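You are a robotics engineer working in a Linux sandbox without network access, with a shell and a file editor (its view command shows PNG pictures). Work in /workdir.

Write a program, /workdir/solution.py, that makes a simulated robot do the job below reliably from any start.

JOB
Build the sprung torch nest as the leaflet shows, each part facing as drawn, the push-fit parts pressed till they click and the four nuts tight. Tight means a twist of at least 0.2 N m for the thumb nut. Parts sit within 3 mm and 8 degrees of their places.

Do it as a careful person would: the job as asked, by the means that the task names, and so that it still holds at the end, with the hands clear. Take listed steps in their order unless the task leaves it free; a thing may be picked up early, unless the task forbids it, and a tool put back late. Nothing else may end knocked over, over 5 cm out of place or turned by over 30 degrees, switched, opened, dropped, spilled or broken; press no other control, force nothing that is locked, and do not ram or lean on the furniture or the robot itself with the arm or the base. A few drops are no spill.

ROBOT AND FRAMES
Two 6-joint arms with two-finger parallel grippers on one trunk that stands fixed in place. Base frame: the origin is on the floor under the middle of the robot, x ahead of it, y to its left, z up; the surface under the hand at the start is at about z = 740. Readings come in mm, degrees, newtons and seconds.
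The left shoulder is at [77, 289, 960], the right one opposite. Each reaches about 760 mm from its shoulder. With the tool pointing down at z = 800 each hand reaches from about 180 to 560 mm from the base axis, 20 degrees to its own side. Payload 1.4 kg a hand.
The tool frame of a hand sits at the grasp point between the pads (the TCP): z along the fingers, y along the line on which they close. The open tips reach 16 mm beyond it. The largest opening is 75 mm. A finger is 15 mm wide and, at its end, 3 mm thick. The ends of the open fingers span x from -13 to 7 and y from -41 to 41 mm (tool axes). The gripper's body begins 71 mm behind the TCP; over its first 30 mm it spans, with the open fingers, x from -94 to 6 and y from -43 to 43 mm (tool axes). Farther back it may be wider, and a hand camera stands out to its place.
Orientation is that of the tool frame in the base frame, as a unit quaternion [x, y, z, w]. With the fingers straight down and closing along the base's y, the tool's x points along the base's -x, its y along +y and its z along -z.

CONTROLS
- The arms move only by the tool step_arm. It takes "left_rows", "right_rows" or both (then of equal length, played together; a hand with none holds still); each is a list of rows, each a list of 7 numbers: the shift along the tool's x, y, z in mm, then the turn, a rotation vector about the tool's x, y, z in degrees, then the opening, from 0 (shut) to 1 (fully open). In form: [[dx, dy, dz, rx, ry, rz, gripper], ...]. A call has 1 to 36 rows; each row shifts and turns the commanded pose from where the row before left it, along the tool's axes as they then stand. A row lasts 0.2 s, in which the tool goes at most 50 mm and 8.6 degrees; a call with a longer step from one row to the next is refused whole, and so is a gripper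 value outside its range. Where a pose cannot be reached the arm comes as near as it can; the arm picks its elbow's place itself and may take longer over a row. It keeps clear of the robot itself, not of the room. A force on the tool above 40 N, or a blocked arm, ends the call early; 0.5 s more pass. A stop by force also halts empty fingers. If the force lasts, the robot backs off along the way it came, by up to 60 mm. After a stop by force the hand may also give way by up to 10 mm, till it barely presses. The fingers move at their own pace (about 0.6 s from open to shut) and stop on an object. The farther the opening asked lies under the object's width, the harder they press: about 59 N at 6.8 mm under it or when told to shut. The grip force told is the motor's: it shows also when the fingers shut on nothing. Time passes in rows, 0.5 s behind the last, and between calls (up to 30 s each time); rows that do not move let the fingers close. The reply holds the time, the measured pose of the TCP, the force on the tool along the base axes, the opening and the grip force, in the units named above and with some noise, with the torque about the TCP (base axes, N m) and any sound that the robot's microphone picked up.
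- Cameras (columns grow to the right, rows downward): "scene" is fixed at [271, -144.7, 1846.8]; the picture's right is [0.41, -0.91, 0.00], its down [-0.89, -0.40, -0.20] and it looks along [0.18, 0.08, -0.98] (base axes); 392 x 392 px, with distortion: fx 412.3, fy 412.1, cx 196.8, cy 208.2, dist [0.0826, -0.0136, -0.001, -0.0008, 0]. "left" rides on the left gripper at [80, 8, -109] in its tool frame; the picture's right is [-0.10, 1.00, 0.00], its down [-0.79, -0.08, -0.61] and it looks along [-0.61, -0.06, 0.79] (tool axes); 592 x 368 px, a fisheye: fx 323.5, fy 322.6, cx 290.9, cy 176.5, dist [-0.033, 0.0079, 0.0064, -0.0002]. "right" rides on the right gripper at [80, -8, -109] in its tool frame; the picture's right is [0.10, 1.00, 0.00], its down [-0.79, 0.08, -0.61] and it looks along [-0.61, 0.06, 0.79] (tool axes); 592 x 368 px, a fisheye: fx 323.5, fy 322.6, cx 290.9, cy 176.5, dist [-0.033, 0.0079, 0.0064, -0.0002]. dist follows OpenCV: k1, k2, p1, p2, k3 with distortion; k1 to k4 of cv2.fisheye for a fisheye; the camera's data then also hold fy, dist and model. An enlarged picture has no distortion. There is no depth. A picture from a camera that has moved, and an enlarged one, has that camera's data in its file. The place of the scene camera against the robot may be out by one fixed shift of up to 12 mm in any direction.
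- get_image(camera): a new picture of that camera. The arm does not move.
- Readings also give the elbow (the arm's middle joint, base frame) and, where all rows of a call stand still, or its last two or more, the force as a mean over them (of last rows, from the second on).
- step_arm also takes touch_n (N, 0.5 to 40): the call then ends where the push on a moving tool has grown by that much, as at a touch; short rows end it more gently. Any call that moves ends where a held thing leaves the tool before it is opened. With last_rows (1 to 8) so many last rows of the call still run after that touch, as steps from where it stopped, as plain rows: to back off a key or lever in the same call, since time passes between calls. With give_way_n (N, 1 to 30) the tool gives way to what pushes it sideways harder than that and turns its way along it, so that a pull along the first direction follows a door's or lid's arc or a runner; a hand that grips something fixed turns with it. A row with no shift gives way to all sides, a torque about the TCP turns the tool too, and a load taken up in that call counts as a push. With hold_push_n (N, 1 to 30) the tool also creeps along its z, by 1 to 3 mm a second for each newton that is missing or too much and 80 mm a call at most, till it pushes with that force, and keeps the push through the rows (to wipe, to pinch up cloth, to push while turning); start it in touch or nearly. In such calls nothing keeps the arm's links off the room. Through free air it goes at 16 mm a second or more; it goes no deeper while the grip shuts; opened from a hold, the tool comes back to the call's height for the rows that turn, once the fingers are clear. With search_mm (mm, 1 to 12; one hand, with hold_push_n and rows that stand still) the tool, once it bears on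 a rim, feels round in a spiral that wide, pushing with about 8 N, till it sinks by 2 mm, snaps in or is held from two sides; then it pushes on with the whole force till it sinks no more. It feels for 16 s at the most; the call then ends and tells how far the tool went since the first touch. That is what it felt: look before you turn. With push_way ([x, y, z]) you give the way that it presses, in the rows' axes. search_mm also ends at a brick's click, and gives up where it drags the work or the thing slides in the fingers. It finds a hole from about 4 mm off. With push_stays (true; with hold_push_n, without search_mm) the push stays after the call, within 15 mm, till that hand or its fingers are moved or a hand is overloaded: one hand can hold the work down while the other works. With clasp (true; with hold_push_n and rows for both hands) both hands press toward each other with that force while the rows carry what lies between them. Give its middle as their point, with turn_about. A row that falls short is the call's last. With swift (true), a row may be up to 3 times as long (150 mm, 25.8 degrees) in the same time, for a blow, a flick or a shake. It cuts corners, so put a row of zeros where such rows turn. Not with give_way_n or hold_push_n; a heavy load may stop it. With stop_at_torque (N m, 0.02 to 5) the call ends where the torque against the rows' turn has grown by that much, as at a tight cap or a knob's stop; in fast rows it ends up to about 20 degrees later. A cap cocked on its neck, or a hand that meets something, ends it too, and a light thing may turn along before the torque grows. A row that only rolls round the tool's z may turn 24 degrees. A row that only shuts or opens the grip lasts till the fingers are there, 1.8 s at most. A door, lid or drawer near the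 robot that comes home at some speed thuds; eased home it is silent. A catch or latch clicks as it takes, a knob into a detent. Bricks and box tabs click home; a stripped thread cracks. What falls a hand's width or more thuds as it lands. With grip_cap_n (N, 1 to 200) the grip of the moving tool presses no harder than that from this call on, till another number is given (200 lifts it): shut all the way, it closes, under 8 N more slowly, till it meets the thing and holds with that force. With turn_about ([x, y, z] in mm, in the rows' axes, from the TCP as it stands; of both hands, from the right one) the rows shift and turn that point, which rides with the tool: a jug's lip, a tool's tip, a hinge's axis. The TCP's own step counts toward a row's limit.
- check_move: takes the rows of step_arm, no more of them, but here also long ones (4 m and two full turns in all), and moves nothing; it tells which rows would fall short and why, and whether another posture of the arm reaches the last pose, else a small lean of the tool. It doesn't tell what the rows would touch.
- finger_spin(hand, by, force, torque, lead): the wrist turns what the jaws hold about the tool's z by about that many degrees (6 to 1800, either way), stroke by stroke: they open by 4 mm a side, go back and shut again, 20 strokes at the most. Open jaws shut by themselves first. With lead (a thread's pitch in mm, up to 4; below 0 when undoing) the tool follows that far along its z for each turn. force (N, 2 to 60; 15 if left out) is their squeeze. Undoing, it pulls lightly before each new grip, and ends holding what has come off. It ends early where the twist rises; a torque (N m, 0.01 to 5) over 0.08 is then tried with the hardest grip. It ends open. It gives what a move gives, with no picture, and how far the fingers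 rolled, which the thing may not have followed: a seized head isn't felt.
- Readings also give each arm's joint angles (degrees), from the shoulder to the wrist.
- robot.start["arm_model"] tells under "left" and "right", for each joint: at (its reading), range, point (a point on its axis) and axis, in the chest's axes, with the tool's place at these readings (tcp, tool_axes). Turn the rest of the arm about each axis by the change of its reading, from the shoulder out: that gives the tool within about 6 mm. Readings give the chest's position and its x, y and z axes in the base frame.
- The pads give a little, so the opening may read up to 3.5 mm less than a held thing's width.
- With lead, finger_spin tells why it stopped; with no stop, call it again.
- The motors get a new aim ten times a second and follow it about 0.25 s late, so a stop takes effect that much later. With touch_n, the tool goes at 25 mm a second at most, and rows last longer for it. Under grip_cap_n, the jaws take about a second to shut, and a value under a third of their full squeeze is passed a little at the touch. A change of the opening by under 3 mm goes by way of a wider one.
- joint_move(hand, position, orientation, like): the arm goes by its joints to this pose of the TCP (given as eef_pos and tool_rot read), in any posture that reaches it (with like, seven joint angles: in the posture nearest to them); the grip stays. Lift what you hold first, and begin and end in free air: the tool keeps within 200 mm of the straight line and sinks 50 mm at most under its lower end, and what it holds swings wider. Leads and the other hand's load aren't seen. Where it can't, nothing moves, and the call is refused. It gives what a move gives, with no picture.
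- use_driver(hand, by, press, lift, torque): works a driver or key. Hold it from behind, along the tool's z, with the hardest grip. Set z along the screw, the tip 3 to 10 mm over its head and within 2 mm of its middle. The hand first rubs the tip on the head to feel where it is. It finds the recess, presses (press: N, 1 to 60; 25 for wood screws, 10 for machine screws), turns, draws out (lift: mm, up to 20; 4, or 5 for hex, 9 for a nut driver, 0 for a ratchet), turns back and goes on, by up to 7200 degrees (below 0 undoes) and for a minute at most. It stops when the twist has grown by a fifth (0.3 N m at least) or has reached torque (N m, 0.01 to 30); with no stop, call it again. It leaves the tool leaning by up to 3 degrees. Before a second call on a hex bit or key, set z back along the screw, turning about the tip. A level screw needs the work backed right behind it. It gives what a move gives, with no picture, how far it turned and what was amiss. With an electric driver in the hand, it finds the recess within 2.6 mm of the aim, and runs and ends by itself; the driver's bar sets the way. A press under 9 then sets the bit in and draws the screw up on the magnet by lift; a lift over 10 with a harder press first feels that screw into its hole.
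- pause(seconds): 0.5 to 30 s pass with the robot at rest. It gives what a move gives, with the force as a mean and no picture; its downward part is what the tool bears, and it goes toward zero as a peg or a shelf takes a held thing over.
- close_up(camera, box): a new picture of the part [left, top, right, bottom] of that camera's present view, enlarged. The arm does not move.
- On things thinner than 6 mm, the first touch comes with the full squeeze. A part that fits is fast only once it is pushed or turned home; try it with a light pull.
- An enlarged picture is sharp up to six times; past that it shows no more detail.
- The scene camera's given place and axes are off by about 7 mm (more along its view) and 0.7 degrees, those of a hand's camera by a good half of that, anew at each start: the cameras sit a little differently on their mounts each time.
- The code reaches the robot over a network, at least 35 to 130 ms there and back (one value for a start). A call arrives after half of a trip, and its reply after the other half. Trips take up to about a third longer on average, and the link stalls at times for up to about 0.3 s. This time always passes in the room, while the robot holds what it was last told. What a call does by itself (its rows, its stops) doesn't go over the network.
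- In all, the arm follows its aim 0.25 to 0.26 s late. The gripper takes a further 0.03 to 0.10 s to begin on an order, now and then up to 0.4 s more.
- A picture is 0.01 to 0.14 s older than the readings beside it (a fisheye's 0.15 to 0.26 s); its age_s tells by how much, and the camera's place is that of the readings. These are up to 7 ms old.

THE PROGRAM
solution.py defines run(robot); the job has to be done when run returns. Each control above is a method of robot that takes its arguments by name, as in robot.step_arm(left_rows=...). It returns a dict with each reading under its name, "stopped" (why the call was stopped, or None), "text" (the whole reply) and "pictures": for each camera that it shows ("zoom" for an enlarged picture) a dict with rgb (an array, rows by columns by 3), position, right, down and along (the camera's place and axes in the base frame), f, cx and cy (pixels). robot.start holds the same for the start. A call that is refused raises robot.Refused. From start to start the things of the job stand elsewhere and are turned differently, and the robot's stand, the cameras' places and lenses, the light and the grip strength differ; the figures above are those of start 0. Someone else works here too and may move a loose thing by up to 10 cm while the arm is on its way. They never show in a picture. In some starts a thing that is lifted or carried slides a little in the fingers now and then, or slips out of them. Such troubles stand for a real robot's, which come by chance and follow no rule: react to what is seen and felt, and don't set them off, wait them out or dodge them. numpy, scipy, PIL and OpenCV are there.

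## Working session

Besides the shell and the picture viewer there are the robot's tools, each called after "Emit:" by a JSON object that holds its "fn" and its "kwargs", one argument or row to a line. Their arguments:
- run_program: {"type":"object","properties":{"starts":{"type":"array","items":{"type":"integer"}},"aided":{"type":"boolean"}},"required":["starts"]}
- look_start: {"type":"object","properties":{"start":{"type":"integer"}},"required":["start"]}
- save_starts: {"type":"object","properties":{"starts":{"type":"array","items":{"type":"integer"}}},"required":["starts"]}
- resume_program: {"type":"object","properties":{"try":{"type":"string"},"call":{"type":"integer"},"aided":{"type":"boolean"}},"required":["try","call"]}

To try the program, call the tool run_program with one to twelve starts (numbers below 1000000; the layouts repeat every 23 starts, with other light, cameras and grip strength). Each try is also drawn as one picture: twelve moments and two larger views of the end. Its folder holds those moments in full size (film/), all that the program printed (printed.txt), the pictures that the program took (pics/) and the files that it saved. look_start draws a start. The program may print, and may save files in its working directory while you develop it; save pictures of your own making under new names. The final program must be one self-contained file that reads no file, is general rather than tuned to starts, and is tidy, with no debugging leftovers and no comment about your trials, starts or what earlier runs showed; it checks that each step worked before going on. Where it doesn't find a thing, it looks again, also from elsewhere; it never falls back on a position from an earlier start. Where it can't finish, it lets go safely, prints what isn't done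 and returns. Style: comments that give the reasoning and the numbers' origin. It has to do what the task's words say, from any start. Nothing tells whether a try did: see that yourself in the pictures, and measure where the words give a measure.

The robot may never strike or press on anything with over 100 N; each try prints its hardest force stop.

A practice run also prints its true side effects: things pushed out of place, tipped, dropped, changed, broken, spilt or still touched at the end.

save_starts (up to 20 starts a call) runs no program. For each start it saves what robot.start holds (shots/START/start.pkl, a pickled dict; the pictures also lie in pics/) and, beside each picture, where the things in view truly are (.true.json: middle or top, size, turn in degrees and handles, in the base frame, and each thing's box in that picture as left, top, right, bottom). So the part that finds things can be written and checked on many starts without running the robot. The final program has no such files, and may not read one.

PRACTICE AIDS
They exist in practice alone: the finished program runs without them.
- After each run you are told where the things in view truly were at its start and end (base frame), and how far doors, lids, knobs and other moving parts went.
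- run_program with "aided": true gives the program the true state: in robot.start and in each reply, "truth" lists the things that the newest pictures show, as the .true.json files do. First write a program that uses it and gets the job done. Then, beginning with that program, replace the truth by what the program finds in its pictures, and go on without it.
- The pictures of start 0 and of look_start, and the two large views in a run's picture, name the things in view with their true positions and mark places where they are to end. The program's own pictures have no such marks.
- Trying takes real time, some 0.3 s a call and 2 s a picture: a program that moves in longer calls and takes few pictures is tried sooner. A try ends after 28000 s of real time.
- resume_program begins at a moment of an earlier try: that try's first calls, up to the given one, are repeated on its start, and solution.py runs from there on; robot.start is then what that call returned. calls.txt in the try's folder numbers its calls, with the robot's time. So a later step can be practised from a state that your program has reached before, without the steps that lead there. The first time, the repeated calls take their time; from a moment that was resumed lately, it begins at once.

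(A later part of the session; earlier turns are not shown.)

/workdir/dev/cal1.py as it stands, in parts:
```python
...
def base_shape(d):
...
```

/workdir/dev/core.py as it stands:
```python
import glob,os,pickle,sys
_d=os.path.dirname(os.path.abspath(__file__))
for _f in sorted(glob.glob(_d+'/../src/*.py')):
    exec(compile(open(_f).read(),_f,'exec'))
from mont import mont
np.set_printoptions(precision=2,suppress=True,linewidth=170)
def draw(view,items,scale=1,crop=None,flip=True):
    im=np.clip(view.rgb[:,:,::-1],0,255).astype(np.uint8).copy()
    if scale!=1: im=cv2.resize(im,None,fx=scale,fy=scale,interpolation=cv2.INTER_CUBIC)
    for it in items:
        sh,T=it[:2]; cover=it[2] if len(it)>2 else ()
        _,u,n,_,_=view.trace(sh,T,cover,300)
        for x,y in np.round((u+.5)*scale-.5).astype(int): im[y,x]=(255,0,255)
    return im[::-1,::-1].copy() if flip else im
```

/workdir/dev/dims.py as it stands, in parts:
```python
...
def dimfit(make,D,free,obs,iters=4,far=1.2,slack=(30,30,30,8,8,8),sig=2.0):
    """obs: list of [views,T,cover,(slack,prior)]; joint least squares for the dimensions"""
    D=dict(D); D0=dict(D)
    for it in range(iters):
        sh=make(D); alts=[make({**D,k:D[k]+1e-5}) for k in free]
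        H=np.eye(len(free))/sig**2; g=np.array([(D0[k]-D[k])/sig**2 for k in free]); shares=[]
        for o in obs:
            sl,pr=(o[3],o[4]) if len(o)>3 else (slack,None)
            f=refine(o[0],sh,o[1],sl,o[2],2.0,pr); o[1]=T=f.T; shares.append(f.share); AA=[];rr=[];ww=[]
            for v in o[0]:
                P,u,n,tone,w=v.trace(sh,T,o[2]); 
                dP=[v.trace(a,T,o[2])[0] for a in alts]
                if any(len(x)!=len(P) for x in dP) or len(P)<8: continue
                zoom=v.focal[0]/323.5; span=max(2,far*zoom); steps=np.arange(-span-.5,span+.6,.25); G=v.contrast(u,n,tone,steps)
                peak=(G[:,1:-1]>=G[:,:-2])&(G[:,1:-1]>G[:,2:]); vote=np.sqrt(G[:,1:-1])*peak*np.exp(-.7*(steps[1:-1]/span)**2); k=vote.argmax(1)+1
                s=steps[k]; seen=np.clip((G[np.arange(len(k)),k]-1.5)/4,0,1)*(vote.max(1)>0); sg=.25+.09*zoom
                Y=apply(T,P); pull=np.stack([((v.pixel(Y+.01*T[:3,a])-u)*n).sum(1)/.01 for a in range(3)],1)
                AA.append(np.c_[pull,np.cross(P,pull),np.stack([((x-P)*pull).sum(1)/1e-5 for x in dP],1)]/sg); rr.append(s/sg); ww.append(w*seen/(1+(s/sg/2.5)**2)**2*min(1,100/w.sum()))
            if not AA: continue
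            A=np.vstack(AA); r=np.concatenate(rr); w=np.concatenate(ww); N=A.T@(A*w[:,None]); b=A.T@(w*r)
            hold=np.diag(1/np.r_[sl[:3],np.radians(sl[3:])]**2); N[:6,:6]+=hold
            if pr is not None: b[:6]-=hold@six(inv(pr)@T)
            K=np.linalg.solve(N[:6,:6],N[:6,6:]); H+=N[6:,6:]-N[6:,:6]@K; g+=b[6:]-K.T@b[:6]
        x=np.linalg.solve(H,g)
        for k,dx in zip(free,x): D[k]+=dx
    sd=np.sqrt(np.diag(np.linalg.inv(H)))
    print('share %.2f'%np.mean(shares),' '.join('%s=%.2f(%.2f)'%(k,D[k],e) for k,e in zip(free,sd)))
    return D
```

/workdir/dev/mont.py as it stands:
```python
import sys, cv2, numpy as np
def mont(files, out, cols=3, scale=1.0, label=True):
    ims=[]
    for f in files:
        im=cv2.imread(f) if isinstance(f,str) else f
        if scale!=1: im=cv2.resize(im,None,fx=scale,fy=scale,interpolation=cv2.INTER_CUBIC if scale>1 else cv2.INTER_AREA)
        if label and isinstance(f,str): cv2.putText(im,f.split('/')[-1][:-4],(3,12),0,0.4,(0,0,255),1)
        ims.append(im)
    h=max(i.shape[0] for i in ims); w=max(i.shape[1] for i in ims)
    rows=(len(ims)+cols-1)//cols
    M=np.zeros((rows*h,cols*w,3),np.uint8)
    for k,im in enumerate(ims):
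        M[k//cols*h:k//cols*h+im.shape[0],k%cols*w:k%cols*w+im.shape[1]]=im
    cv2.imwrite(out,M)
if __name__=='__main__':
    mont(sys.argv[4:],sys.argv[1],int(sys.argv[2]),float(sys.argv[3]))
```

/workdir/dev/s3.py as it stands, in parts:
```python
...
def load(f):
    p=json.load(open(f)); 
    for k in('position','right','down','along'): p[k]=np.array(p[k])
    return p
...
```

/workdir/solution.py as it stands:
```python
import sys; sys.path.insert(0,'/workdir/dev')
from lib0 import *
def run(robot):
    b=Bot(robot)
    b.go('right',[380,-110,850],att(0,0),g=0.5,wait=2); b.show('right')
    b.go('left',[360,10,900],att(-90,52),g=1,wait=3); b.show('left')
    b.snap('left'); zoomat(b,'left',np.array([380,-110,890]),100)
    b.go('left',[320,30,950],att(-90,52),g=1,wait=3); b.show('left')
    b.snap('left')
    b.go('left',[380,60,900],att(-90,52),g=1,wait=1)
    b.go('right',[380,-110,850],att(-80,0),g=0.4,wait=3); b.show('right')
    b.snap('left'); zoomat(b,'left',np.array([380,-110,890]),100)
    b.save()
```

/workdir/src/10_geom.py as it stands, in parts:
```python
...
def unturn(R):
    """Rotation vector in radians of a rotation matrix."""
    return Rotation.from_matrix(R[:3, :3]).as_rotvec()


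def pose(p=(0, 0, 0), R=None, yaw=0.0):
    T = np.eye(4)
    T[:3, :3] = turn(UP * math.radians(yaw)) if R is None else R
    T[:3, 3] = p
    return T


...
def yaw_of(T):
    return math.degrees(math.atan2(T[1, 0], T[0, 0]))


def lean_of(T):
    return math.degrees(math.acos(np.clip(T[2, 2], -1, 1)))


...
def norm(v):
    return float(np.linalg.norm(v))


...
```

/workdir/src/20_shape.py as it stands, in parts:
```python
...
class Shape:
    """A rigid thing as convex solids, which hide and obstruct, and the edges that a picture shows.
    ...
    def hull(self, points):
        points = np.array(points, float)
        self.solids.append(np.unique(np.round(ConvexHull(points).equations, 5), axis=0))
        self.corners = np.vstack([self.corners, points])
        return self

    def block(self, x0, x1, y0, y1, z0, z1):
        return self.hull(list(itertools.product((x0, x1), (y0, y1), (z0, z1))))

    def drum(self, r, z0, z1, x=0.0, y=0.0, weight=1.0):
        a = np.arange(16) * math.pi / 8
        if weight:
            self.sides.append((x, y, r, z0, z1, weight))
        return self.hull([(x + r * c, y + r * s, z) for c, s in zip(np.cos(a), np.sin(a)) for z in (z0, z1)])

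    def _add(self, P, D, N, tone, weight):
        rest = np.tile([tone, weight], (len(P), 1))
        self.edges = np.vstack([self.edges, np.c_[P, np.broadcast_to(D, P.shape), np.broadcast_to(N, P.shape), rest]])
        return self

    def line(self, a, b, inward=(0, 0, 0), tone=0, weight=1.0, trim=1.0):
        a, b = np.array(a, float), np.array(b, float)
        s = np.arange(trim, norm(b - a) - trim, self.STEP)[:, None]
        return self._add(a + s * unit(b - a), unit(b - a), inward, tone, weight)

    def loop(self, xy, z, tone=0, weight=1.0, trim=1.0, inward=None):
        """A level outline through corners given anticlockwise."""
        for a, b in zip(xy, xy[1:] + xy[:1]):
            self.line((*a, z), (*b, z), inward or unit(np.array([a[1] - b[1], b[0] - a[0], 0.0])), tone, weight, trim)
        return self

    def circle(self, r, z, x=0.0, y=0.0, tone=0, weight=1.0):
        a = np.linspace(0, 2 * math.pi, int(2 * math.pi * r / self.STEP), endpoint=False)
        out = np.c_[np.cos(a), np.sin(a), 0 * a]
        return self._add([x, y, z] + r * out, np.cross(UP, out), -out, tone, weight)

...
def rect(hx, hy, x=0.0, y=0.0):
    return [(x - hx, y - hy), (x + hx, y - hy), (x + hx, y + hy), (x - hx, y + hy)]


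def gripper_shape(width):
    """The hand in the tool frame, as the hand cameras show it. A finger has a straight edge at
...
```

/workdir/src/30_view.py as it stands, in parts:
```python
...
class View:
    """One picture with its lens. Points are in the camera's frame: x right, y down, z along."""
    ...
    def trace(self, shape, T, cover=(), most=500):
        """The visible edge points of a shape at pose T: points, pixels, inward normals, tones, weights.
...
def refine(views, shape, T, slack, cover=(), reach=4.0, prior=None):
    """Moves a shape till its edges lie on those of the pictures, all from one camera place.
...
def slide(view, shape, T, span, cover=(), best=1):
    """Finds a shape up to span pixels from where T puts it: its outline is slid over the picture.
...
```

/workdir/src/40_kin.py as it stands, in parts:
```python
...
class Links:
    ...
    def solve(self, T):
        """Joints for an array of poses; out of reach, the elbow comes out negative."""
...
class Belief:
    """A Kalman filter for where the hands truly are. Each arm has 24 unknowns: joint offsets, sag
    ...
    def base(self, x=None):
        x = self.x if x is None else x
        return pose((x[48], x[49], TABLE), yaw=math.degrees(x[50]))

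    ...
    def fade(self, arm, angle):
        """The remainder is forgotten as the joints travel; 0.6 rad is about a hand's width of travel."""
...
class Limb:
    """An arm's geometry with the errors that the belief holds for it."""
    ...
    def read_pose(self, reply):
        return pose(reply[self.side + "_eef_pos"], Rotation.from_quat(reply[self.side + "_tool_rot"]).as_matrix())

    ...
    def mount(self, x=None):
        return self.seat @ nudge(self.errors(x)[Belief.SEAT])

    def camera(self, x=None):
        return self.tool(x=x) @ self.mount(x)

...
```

View /workdir/start0/pics/000_scene.png

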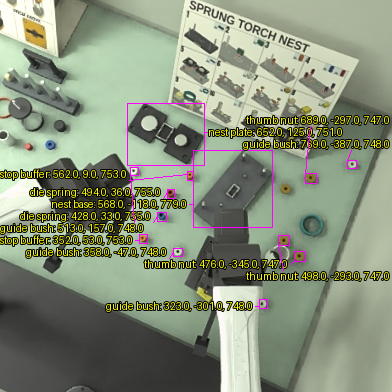

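```bash
cd /workdir; python3 - <<'E'
import pickle,sys
sys.path.insert(0,'dev')
from mont import mont
import numpy as np
d=pickle.load(open('runs/008_start1/data.pkl','rb'))
P=d['pics']
f=lambda i:np.ascontiguousarray(P[i]['rgb'][::-1,::-1,::-1])
mont([f(i) for i in (9,11,13,15,17,19)],'v/a.png',3,0.8)
mont([f(i) for i in (1,3,5,7,21,23)],'v/b.png',3,0.8)
mont([f(i) for i in (29,31,33,37,41,43)],'v/c.png',3,0.8)
import json
for t in json.load(open('shots/1/pics/000_scene.true.json')): print(t)
E
ls runs/*/ | head -80
```

```text
time_s
things
runs/002_start0/:
calls.txt
film
film.png
pics
printed.txt
solution.py

runs/003_start1/:
calls.txt
film
film.png
pics
printed.txt
solution.py

runs/004_start1/:
calls.txt
data.pkl
film
film.png
pics
printed.txt
solution.py

runs/005_start10/:
calls.txt
data.pkl
film
film.png
pics
printed.txt
solution.py

runs/005_start4/:
calls.txt
data.pkl
film
film.png
pics
printed.txt
solution.py

runs/005_start5/:
calls.txt
data.pkl
film
film.png
pics
printed.txt
solution.py

runs/005_start7/:
calls.txt
data.pkl
film
film.png
pics
printed.txt
solution.py

runs/006_start1/:
calls.txt
data.pkl
film
film.png
pics
printed.txt
solution.py

runs/007_start1/:
calls.txt
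data.pkl
film
film.png
pics
printed.txt
solution.py

runs/007_start5/:
```

View /workdir/v/a.png

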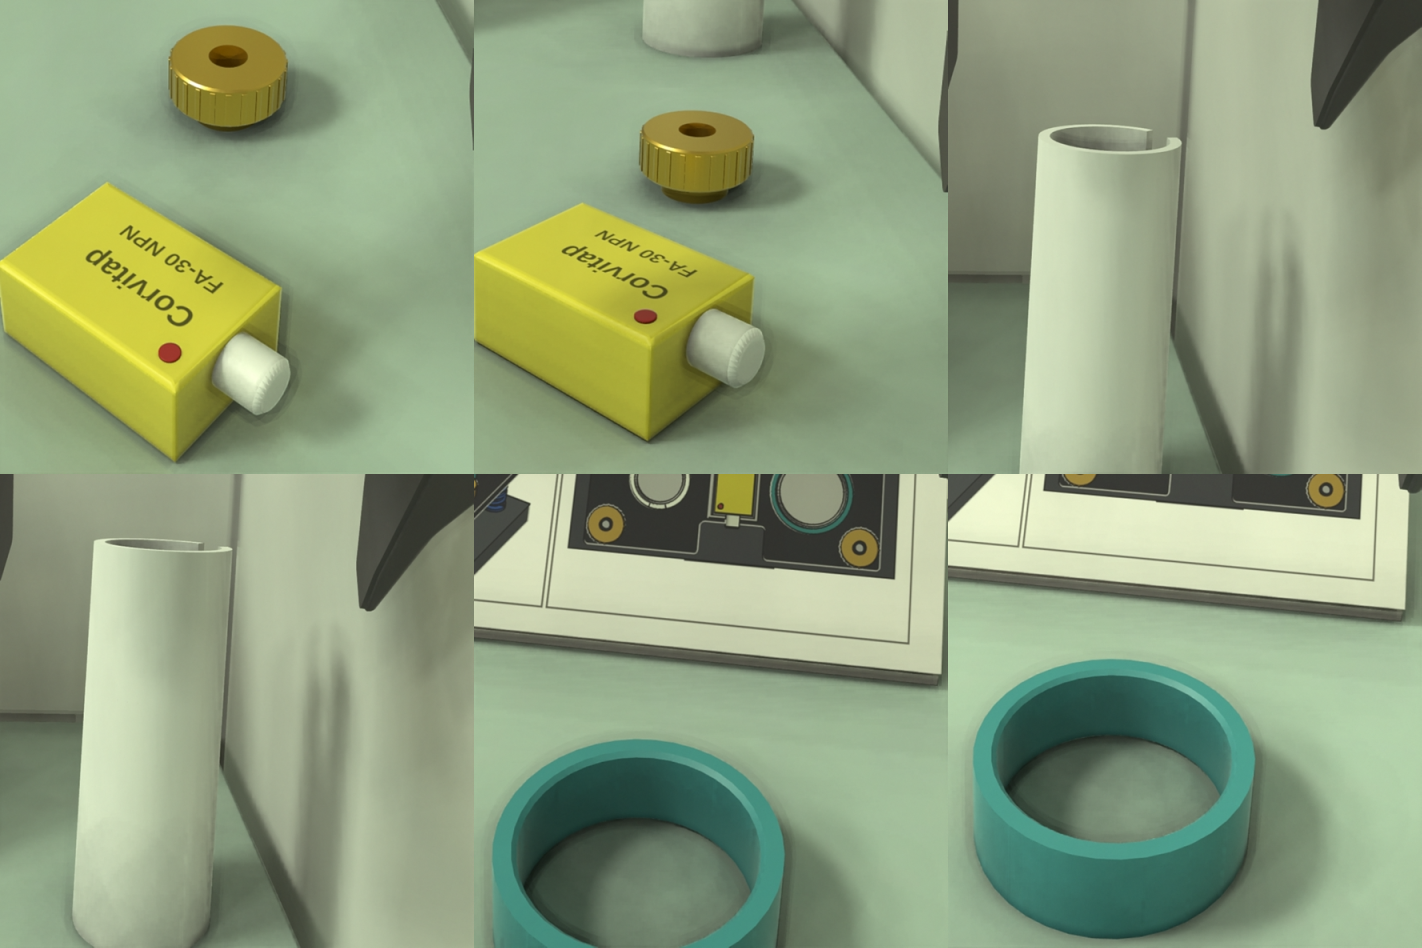

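View /workdir/v/b.png

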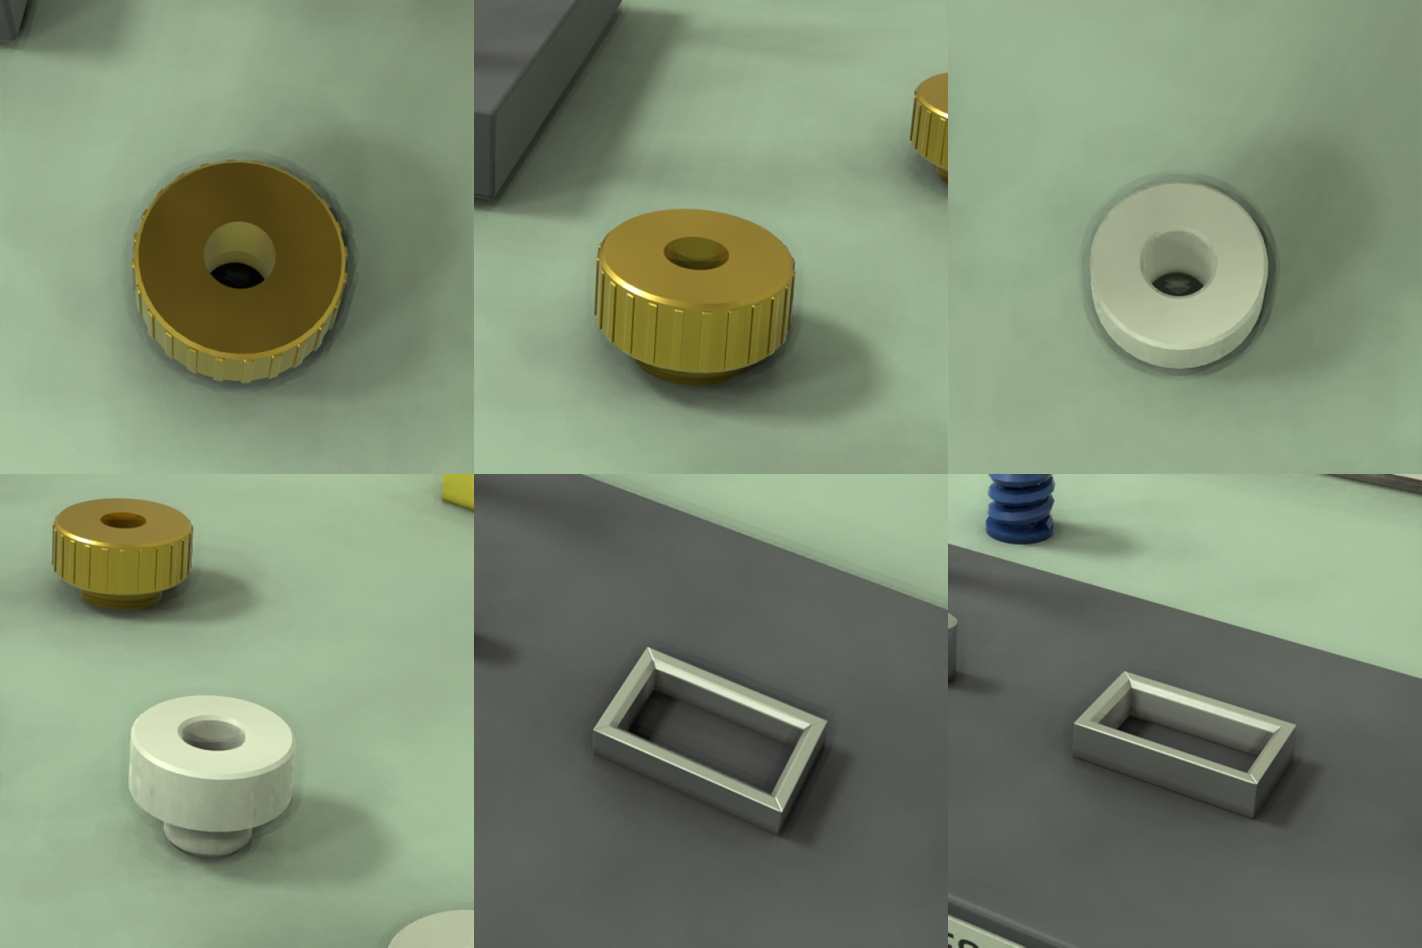

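View /workdir/v/c.png

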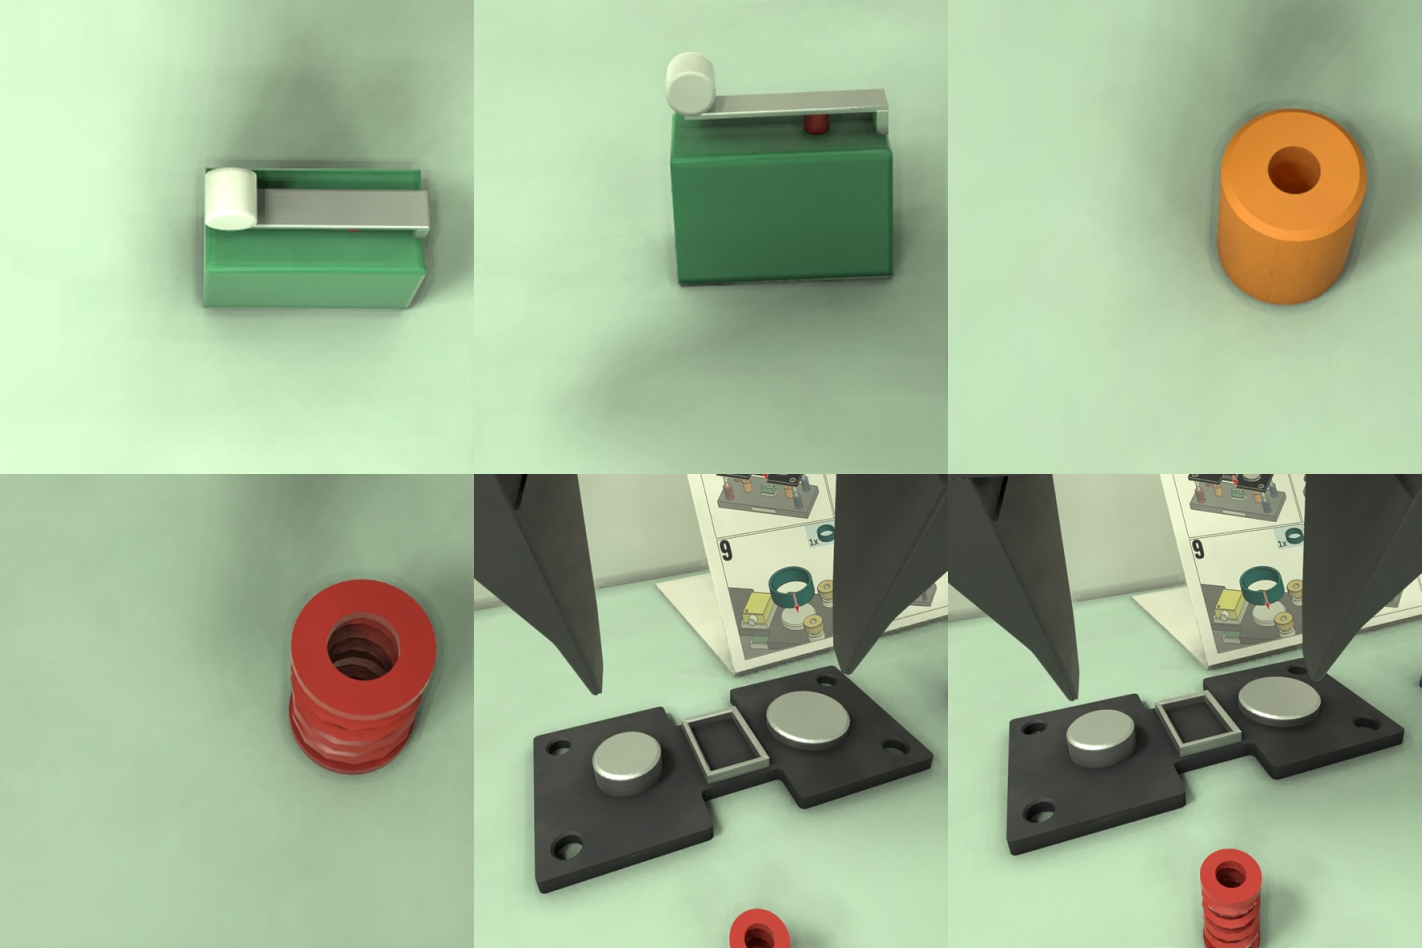

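```bash
cd /workdir; python3 - <<'E'
import json
for t in json.load(open('shots/1/pics/000_scene.true.json'))['things']: print({k:v for k,v in t.items() if k!='box'})
E
cat runs/008_start1/solution.py
```

```text
{'name': 'nest base', 'centre': [544.0, -113.0, 779.0], 'size': [220.0, 104.0, 78.0], 'yaw': -91.0, 'tilt': 0, 'foot_top_z': [740.0, 818.0]}
{'name': 'die spring', 'centre': [379.0, 61.0, 755.0], 'size': [19.0, 19.0, 30.0], 'yaw': -97.0, 'tilt': 0, 'foot_top_z': [740.0, 770.0]}
{'name': 'die spring', 'centre': [646.0, -22.0, 755.0], 'size': [19.0, 19.0, 30.0], 'yaw': -93.0, 'tilt': 0, 'foot_top_z': [740.0, 770.0]}
{'name': 'die spring', 'centre': [551.0, 169.0, 755.0], 'size': [19.0, 19.0, 30.0], 'yaw': -172.0, 'tilt': 0, 'foot_top_z': [740.0, 770.0]}
{'name': 'die spring', 'centre': [402.0, -20.0, 755.0], 'size': [19.0, 19.0, 30.0], 'yaw': 103.0, 'tilt': 0, 'foot_top_z': [740.0, 770.0]}
{'name': 'nest plate', 'centre': [659.0, 138.0, 751.0], 'size': [200.0, 96.0, 21.0], 'yaw': -91.0, 'tilt': 0, 'foot_top_z': [740.0, 761.0]}
{'name': 'guide bush', 'centre': [391.0, -169.0, 748.0], 'size': [22.0, 22.0, 16.0], 'yaw': 155.0, 'tilt': 0, 'foot_top_z': [740.0, 755.0]}
{'name': 'guide bush', 'centre': [447.0, -108.0, 748.0], 'size': [22.0, 22.0, 16.0], 'yaw': -63.0, 'tilt': 0, 'foot_top_z': [740.0, 755.0]}
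{'name': 'guide bush', 'centre': [401.0, -347.0, 748.0], 'size': [22.0, 22.0, 16.0], 'yaw': 88.0, 'tilt': 0, 'foot_top_z': [740.0, 755.0]}
{'name': 'guide bush', 'centre': [447.0, -319.0, 748.0], 'size': [22.0, 22.0, 16.0], 'yaw': -106.0, 'tilt': 0, 'foot_top_z': [740.0, 755.0]}
{'name': 'limit switch', 'centre': [457.0, 220.0, 755.0], 'size': [28.0, 14.0, 29.0], 'yaw': 74.0, 'tilt': 0, 'foot_top_z': [740.0, 769.0]}
{'name': 'stop buffer', 'centre': [448.0, 123.0, 753.0], 'size': [18.0, 18.0, 25.0], 'yaw': 162.0, 'tilt': 0, 'foot_top_z': [740.0, 765.0]}
{'name': 'stop buffer', 'centre': [455.0, 31.0, 753.0], 'size': [18.0, 18.0, 25.0], 'yaw': 102.0, 'tilt': 0, 'foot_top_z': [740.0, 765.0]}
{'name': 'thumb nut', 'centre': [652.0, -421.0, 747.0], 'size': [26.0, 26.0, 15.0], 'yaw': 158.0, 'tilt': 0, 'foot_top_z': [740.0, 755.0]}
{'name': 'thumb nut', 'centre': [291.0, -274.0, 747.0], 'size': [26.0, 26.0, 15.0], 'yaw': -134.0, 'tilt': 0, 'foot_top_z': [740.0, 755.0]}
{'name': 'thumb nut', 'centre': [459.0, -259.0, 747.0], 'size': [26.0, 26.0, 15.0], 'yaw': 179.0, 'tilt': 0, 'foot_top_z': [740.0, 755.0]}
import sys; sys.path.insert(0,'/workdir/dev')
from lib0 import *
def run(robot):
    b=Bot(robot); S=robot.start['pictures']['scene']
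    sen=back(S,(193,134),750); ring=back(S,(144,158),748); tube=back(S,(147,92),785)
    print(sen,ring,tube)
    jobs={'right':[('nut',[459,-259,747],30),('bush',[447,-319,748],30),('sensor',sen,40),('tube',tube,70),('ring',ring,45),('pocket',[544,-113,755],40),('post',[510,-198,790],45)],
          'left':[('switch',[457,220,755],30),('buffer',[448,123,753],30),('spring',[379,61,755],32),('plate',[659,138,750],110)]}
    for h in jobs:
        sy=-300 if h=='right' else 300; K=Kin(robot.start,h); home=b.cmd[h]
        for n,X,half in jobs[h]:
            X=np.array(X,float); rad=np.degrees(np.arctan2(X[1]-sy,X[0]-60))
            for tilt in (-15,32):
                for t in range(tilt,50,5):
                    R=att(rad,t); d=R@np.array([-.5,0,.866])
                    dist=165 if n not in('tube','plate','pocket','post') else 215
                    p=X-d*dist-R@CAMP[h]; p[2]=max(p[2],800 if n not in('tube','plate','pocket','post','ring') else 850)
                    q,e=K.ik(p,R,b.q(h))
                    if e<0.1 and q[2]>0.4: break
                if np.linalg.norm(p-b.cmd[h][0])>150 or tilt<0:
                    b.go(h,[*b.cmd[h][0][:2],880]); b.go(h,[p[0],p[1],880],R)
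                b.go(h,p,R,g=1,wait=3)
                b.snap(h,tag=n); zoomat(b,h,X,half,n)
        b.go(h,[*b.cmd[h][0][:2],880]); b.go(h,*home,g=1)
    b.save()
```

```bash
cd /workdir/dev; cat > dim1.py <<'E'
from core import *
from dims import dimfit
d=pickle.load(open('../runs/008_start1/data.pkl','rb')); st=d['start']
bel=Belief(); arms={h:Limb(h,st,bel) for h in('left','right')}
bel.x,bel.P=pickle.load(open('bel1.pkl','rb'))
for a in arms.values(): bel.fade(a,9)
def shot(i):
    p=d['pics'][i]; a=arms[p['cam']]; r=p['read']; a.q=a.links.solve(a.read_pose(r))
    v=View(p); v.bare=323.5
    return v,a.camera(),[(gripper_shape(r[a.side+'_gripper_width']),inv(a.mount()))]
def ground(i,u,z=740):
    """u in the flipped picture"""
    v,C,_=shot(i); r=C[:3,:3]@v.ray(v.size-1-np.array(u,float)); return C[:3,3]+r*(z-C[2,3])/r[2]
def nut(D):
    s=Shape().drum(13,D['z0'],D['H']-.3).drum(D['rc'],0,D['z0'],weight=.3)
    return s.circle(D['rt'],D['H']).circle(13,D['z0'],weight=.5).circle(D['rb'],D['H'],weight=2)
def bush(D):
    s=Shape().drum(11,D['z0'],D['H']-.5).drum(D['rc'],0,D['z0'],weight=.5)
    return s.circle(D['rt'],D['H']-.3).circle(11,D['z0']).circle(D['rb'],D['H'],weight=1)
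def buffer(D):
    return Shape().drum(9,.6,D['H']-1.2).circle(D['rt'],D['H'],weight=.7).circle(9,D['z0']).circle(D['rb'],D['H'],weight=2)
def spring(D):
    return Shape().drum(9.5,0,D['H'],weight=.3).circle(D['rt'],D['H']).circle(9.5,D['z0']).circle(D['rb'],D['H'],weight=2)
def ring(D):
    s=Shape(); a=np.arange(17)*math.pi/8
    for p,q in zip(a,a[1:]): s.hull([(r*math.cos(t),r*math.sin(t),z) for r in(D['ri']+.6,D['ro']) for t in(p,q) for z in(0,D['H'])])
    s.sides.append((0,0,D['ro'],0,D['H'],1))
    return s.circle(D['ro'],D['H']).circle(D['ro'],0).circle(D['rt'],D['H']).circle(D['ri'],0)
def tube(D):
    s=Shape(); a=np.arange(17)*math.pi/8
    for p,q in zip(a,a[1:]): s.hull([(r*math.cos(t),r*math.sin(t),z) for r in(D['ri']+.6,D['ro']) for t in(p,q) for z in(0,D['H'])])
    s.sides.append((0,0,D['ro'],0,D['H'],.5))
    return s.circle(D['ro'],D['H']).circle(D['ro'],0).circle(D['ri'],D['H'])
def box(s,hx,hy,z0,H,b=0):
    s.block(-hx,hx,-hy,hy,0,H).loop(rect(hx-b,hy-b),H-b,trim=2).loop(rect(hx,hy),z0,trim=2)
    for x,y in rect(hx-b,hy-b): s.line((x,y,0),(x,y,H),trim=2)
    return s
def side_drum(s,r,x,z,y0,y1,ends):
    a=np.linspace(0,2*math.pi,16,endpoint=False); s.hull([(x+r*math.cos(t),y,z+r*math.sin(t)) for t in a for y in(y0,y1)])
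    a=np.linspace(0,2*math.pi,60,endpoint=False); out=np.c_[np.cos(a),0*a,np.sin(a)]
    for y in ends: s._add([x,y,z]+r*out,np.cross([0,1,0],out),-out,0,1)
    return s
def sensor(D):
    s=box(Shape(),D['hx'],D['hy'],.3,D['H'],.2)
    side_drum(s,D['rc'],0,D['zc'],-D['yc'],-D['hy'],[-D['yc'],-D['hy']])
    return s.circle(D['rd'],D['H']+.3,D['xd'],D['yd'])
def switch(D):
    s=box(Shape(),D['hx'],D['hy'],.3,D['H'],.2)
    side_drum(s,D['rr'],D['xr'],D['zr'],-D['yr'],D['yr'],[-D['yr'],D['yr']])
    return s.block(-14,9,-D['yl'],D['yl'],D['zl']-1,D['zl']).loop(rect(11.5,D['yl'],-2.5),D['zl'])
def plate(D):
    s=Shape(); t=D['t']; wx,wy=D['wx'],D['wy']
    s.block(-100,-wx,-48,48,0,t).block(wx,100,-48,48,0,t).block(-wx,wx,-wy,wy,0,t)
    xy=[(-100,-48),(-wx,-48),(-wx,-wy),(wx,-wy),(wx,-48),(100,-48),(100,48),(wx,48),(wx,wy),(-wx,wy),(-wx,48),(-100,48)]
    s.loop(xy,t,trim=3,weight=.5).loop(xy,0.3,trim=3,weight=.5)
    for x,y in rect(D['px'],D['py']): s.circle(D['rh'],t,x,y)
    s.drum(D['r1'],t,D['h1']-1,-D['x1'],0).circle(D['r1']-.5,D['h1']-.5,-D['x1'],0,tone=1)
    s.drum(D['r2'],t,D['h2']-1,D['x2'],0).circle(D['r2']-.5,D['h2']-.5,D['x2'],0,tone=1)
    return s.block(-D['fx'],D['fx'],-D['fy'],D['fy'],t,D['fh']).loop(rect(D['fx'],D['fy']),D['fh'],tone=1,weight=2)
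def go(name,make,D,free,idx,W,span=60,yawslack=.01,reach=6):
    obs=[]; sl=[3,3,.7,.3,.3,yawslack]
    for i in idx:
        v,C,cover=shot(i); T0=inv(C)@W; sh=make(D)
        f=max([refine([v],sh,T,[6,6,.7,.3,.3,yawslack],cover,reach,T0) for T in slide(v,sh,T0,span,cover,3)],key=lambda f:f.share)
        obs.append([[v],f.T,cover,sl,inv(C)@pose([*(C@f.T)[:2,3],740],yaw=yaw_of(C@f.T))])
    print(name,end=' '); D=dimfit(make,D,free,obs,5,1.5)
    for i,o in zip(idx,obs): W=shot(i)[1]@o[1]; print('   ',W[:3,3],'%.1f %.1f'%(yaw_of(W),lean_of(W)))
    return [draw(o[0][0],[(make(D),o[1],o[2])]) for o in obs]
if __name__=='__main__':
    ims=[]
    ims+=go('nut',nut,dict(z0=4.53,H=15.03,rc=8.03,rt=12.33,rb=4.13),['z0','rc','rt','rb'],[1,3],pose([459,-259,740]))
    ims+=go('bush',bush,dict(z0=7.03,H=15.53,rc=6.03,rt=10.73,rb=4.33),['z0','rc','rt','rb','H'],[5,7],pose([447,-319,740]))
    ims+=go('buffer',buffer,dict(z0=.83,H=25.03,rt=7.83,rb=3.13),['z0','rt','rb'],[33,35],pose([448,123,740]))
    ims+=go('spring',spring,dict(z0=.33,H=30.03,rt=9.43,rb=4.73),['z0','rt','rb'],[37,39],pose([379,61,740]))
    ims+=go('switch',switch,dict(hx=14.03,hy=7.03,H=18.03,rr=3.03,xr=11.03,zr=26.03,yr=3.03,yl=2.53,zl=22.53),['hx','hy','H','rr','xr','zr','yr','yl','zl'],[29,31],pose([457,220,740],yaw=74),yawslack=3)
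    ims+=go('plate',plate,dict(t=8.03,wx=21.03,wy=27.53,px=86.03,py=34.03,rh=6.23,r1=16.53,h1=21.03,x1=52.03,r2=22.03,h2=17.03,x2=52.03,fx=16.53,fy=23.03,fh=14.03),'t wx wy px py rh r1 h1 x1 r2 h2 x2 fx fy fh'.split(),[41,43],pose([659,138,740],yaw=-91),20,3)
    mont(ims,'../v/a.png',4,.65)
    print(ground(9,np.array([178,461])/.8),ground(9,np.array([3,330])/.8),ground(9,np.array([280,355])/.8))
    print(ground(19,np.array([1113-948,937-474])/.8),ground(15,np.array([143,950-474])/.8))
E
python3 dim1.py
```

```text
nut share 0.89 z0=4.23(0.07) rc=8.03(2.00) rt=12.19(0.03) rb=4.29(0.01)
    [ 456.81 -259.83  738.98] -0.0 0.2
    [ 454.75 -258.07  736.63] 0.0 0.2
bush share 0.56 z0=7.03(2.00) rc=6.03(2.00) rt=10.73(2.00) rb=4.33(2.00) H=15.53(2.00)
    [ 443.57 -319.9   738.99] -0.0 0.2
    [ 438.15 -317.47  738.81] 0.0 0.3
buffer share 0.95 z0=1.02(0.06) rt=7.90(0.03) rb=3.19(0.01)
    [444.92 123.18 737.18] 0.0 0.2
    [446.86 121.94 734.24] -0.0 0.2
spring share 0.89 z0=0.47(0.12) rt=9.34(0.03) rb=4.71(0.02)
    [375.87  61.02 738.36] 0.0 0.3
    [376.63  60.42 735.72] 0.0 0.1
switch share 0.91 hx=13.68(0.05) hy=7.04(0.03) H=17.14(0.08) rr=2.95(0.03) xr=10.62(0.05) zr=24.98(0.11) yr=2.99(0.03) yl=2.47(0.02) zl=21.71(0.09)
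    [452.1  220.77 740.59] 73.0 0.2
    [449.34 221.74 737.66] 73.1 0.2
plate share 0.30 t=8.03(2.00) wx=21.03(2.00) wy=27.53(2.00) px=86.03(2.00) py=34.03(2.00) rh=6.23(2.00) r1=16.53(2.00) h1=21.03(2.00) x1=52.03(2.00) r2=22.03(2.00) h2=17.03(2.00) x2=52.03(2.00) fx=16.53(2.00) fy=23.03(2.00) fh=14.03(2.00)
    [654.38 143.56 739.85] -91.6 0.1
    [654.08 143.41 739.69] -91.6 0.1
[ 559.81 -403.79  740.  ] [ 587.57 -376.11  740.  ] [ 577.88 -422.74  740.  ]
[ 631.15 -257.77  740.  ] [ 747.16 -442.71  740.  ]
```

View /workdir/v/a.png

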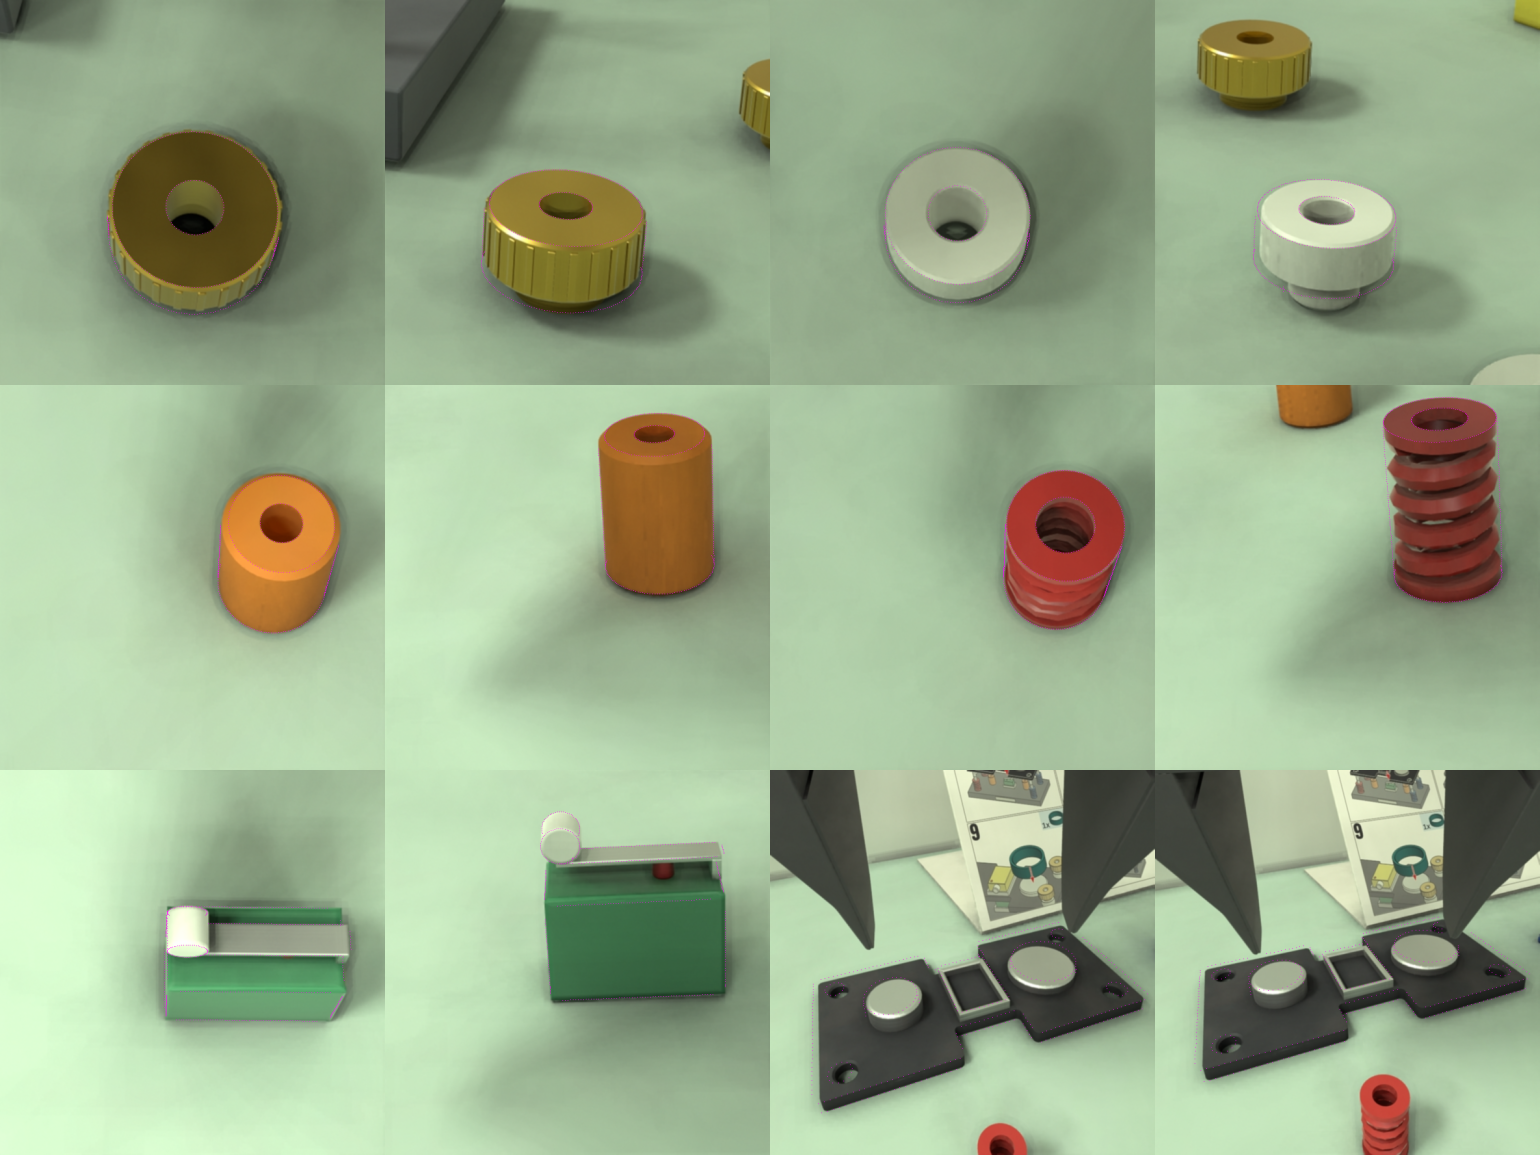

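```bash
cd /workdir/dev; cat > dim2.py <<'E'
from dim1 import *
import cal1
D=cal1.D; D.update(px=86.03,kx=17.53,ky=10.53,kh=19.53,qh=24.53,H=12.03,z0=0.03,ph=78.03)
sh=cal1.base_shape(D); print(bel.x[48:], np.degrees(bel.x[50]))
ims=[]
for i in range(0,44,2):
    v,C,cover=shot(i); T0=inv(C)@bel.base()
    if len(v.trace(sh,T0,cover)[0])<100: continue
    f=max([refine([v],sh,T,[30,30,30,8,8,8],cover,10) for T in slide(v,sh,T0,25,cover,2)],key=lambda f:f.share)
    Ct=bel.base()@inv(f.T); sd=np.sqrt(np.diag(np.linalg.inv(f.info+1e-6*np.eye(6))))
    print(i,d['pics'][i]['cam'],'%.2f'%f.share,'cam',C[:3,3].round(),'err',Ct[:3,3]-C[:3,3],np.degrees(unturn(Ct[:3,:3]@C[:3,:3].T)),'sd',sd[:3],np.degrees(sd[3:]))
    if i in(20,22,24,26): ims.append(draw(v,[(sh,f.T,cover)]))
mont(ims,'../v/a.png',2,1.2)
for i in(0,1): print({k:v for k,v in d['pics'][i].items() if k in('f','fy','cx','cy','box')})
E
python3 dim2.py
```

```text
[ 544.   -113.     -1.59] -90.9267238630966
0 right 0.69 cam [ 394. -263.  919.] err [-1.3   0.83  0.41] [-0.04 -0.51 -0.12] sd [0.4  0.39 0.61] [0.31 0.22 0.13]
2 right 0.69 cam [ 297. -274.  840.] err [ 0.19 -1.01  1.38] [ 0.14  0.13 -0.05] sd [0.32 0.54 0.22] [0.15 0.1  0.14]
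4 right 0.80 cam [ 382. -318.  920.] err [ 4.31 -0.11 -3.14] [ 0.52 -0.41  0.55] sd [0.96 0.62 0.68] [0.26 0.18 0.14]
6 right 0.78 cam [ 283. -313.  840.] err [-0.19 -0.4   1.65] [ 0.15  0.1  -0.13] sd [0.93 1.14 0.41] [0.16 0.13 0.23]
8 right 0.62 cam [ 461. -393.  886.] err [ 12.88  -8.79 -10.02] [7.24 1.18 2.75] sd [3.04 3.98 4.57] [1.07 1.33 1.5 ]
10 right 0.99 cam [ 431. -386.  842.] err [ 66.18  50.83 -32.73] [1.86 1.36 3.34] sd [2.72 5.24 3.7 ] [1.4  1.1  2.36]
16 right 0.87 cam [ 508. -275.  906.] err [ -3.79 -17.28   0.23] [ 4.53 -0.86  2.41] sd [1.98 0.81 1.28] [0.4  0.41 0.25]
18 right 0.89 cam [ 503. -275.  890.] err [-2.62  3.13  4.88] [-1.69  0.52 -1.22] sd [0.57 0.36 0.68] [0.26 0.36 0.26]
20 right 0.79 cam [ 408. -159.  949.] err [ 0.38 -0.94 -0.04] [-0.02  0.01 -0.03] sd [0.1  0.21 0.28] [0.2  0.15 0.11]
22 right 0.85 cam [ 348. -181.  891.] err [ 0.11 -0.82  0.17] [-0.05  0.11 -0.06] sd [0.1  0.28 0.2 ] [0.13 0.11 0.14]
24 right 0.79 cam [ 399. -218.  981.] err [0.67 1.97 2.18] [-0.17  0.28 -0.06] sd [0.14 0.26 0.37] [0.25 0.16 0.1 ]
26 right 0.73 cam [ 307. -239.  892.] err [ 0.19 -0.75  1.23] [ 0.03  0.12 -0.05] sd [0.23 0.45 0.28] [0.16 0.12 0.15]
28 left 0.78 cam [405. 252. 928.] err [ 3.5  -4.79 -7.38] [-0.4  -1.66  0.3 ] sd [1.64 0.68 0.77] [0.28 0.24 0.15]
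30 left 0.74 cam [301. 270. 838.] err [ 3.03  1.55 -0.33] [-0.46 -0.54 -0.07] sd [2.41 1.63 0.59] [0.22 0.13 0.15]
34 left 0.78 cam [305. 207. 838.] err [34.08  6.2  -5.73] [-1.01  0.18 -3.78] sd [2.2  1.74 0.65] [0.31 0.23 0.57]
38 left 0.69 cam [255. 172. 836.] err [ 0.96  3.77 -0.26] [-0.07 -0.19 -0.04] sd [1.05 1.33 0.4 ] [0.17 0.12 0.17]
40 left 0.79 cam [477. 209. 918.] err [3.16 0.06 0.13] [-0.81  0.06 -0.59] sd [0.68 0.29 0.41] [0.15 0.2  0.15]
42 left 0.80 cam [462. 213. 888.] err [1.85 1.52 0.53] [-0.66  0.11 -0.54] sd [1.23 0.52 0.55] [0.14 0.23 0.23]
{'f': 323.5, 'cx': 290.9, 'cy': 176.5, 'fy': 322.6, 'box': None}
{'f': 1807.7, 'cx': 428.3, 'cy': 526.4, 'box': [np.float64(218.60569068017293), np.float64(87.23538007536742), np.float64(319.4511403021086), np.float64(188.08082969730316)]}
```

```bash
cd /workdir/dev; sed -i "s/D=dict(D); D0=dict(D)/D={k:v+(np.random.rand()*.02 if k in free else 0) for k,v in D.items()}; D0=dict(D)/" dims.py; cat > dim3.py <<'E'
from dim1 import *
ims=[]
ims+=go('bush',bush,dict(z0=6.03,H=15.53,rc=6.03,rt=10.73,rb=4.33),['z0','rc','rt','rb','H'],[5,7],pose([447,-319,740]))
ims+=go('plate',plate,dict(t=8.03,wx=21.03,wy=27.53,px=86.03,py=34.03,rh=6.23,r1=16.53,h1=21.03,x1=52.03,r2=22.03,h2=17.03,x2=52.03,fx=16.53,fy=23.03,fh=14.03),'t wx wy px py rh r1 h1 x1 r2 h2 x2 fx fy fh'.split(),[41,43],pose([656,140,740],yaw=-91),12,3,10)
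a,b,c=ground(9,np.array([178,461])/.8),ground(9,np.array([3,330])/.8),ground(9,np.array([280,355])/.8)
print(norm(b-a),norm(c-a))
y=b-a; W=pose((b+c)/2,yaw=math.degrees(math.atan2(y[1],y[0]))-90); print(W[:3,3],yaw_of(W))
ims+=go('sensor',sensor,dict(hx=13,hy=19.5,H=18,rc=5,zc=11,yc=28.5,rd=1.6,xd=-7,yd=-15),'hx hy H rc zc yc rd xd yd'.split(),[9,11],W,40,5,10)
ims+=go('ring',ring,dict(ro=25,ri=21,rt=22,H=20),'ro ri rt H'.split(),[17,19],pose([656,-262,740]),100,.01,10)
ims+=go('tube',tube,dict(ro=19,ri=16,H=110),'ro ri H'.split(),[13,15],pose([765,-452,740]),60,.01,10)
mont(ims,'../v/a.png',4,.65)
E
python3 dim3.py
```

```text
bush share 0.45 z0=2.53(0.57) rc=6.03(2.00) rt=10.93(0.03) rb=4.27(0.03) H=12.25(0.54)
    [ 444.69 -319.93  739.07] -0.0 0.1
    [ 438.19 -317.02  740.1 ] 0.0 0.0
plate share 0.50 t=7.80(0.08) wx=21.08(0.09) wy=27.86(0.15) px=85.30(0.20) py=33.75(0.16) rh=5.78(0.12) r1=16.55(0.11) h1=20.43(0.20) x1=51.84(0.14) r2=21.79(0.16) h2=16.72(0.20) x2=51.48(0.28) fx=16.23(0.04) fy=23.61(0.07) fh=13.02(0.10)
    [648.73 144.   740.61] -91.4 0.6
    [654.1  143.25 739.57] -91.6 0.2
39.20022644004792 26.177446927944803
[ 582.73 -399.42  740.  ] -45.076103848202685
sensor share 0.74 hx=12.66(0.05) hy=18.95(0.08) H=17.56(0.08) rc=5.08(0.05) zc=10.90(0.09) yc=27.81(0.12) rd=2.15(0.35) xd=-5.29(0.38) yd=-14.41(0.23)
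    [ 581.53 -399.07  740.55] -45.7 0.4
    [ 581.62 -398.56  738.55] -45.7 0.1
ring share 0.31 ro=25.13(0.09) ri=21.17(0.15) rt=21.95(0.08) H=20.11(0.13)
    [ 655.64 -254.9   739.16] 0.0 0.1
    [ 654.78 -252.78  740.8 ] -0.0 0.1
tube share 0.85 ro=19.12(0.11) ri=16.05(0.11) H=109.44(0.41)
    [ 753.87 -442.52  740.64] -0.0 0.4
    [ 753.69 -442.27  739.36] -0.0 0.4
```

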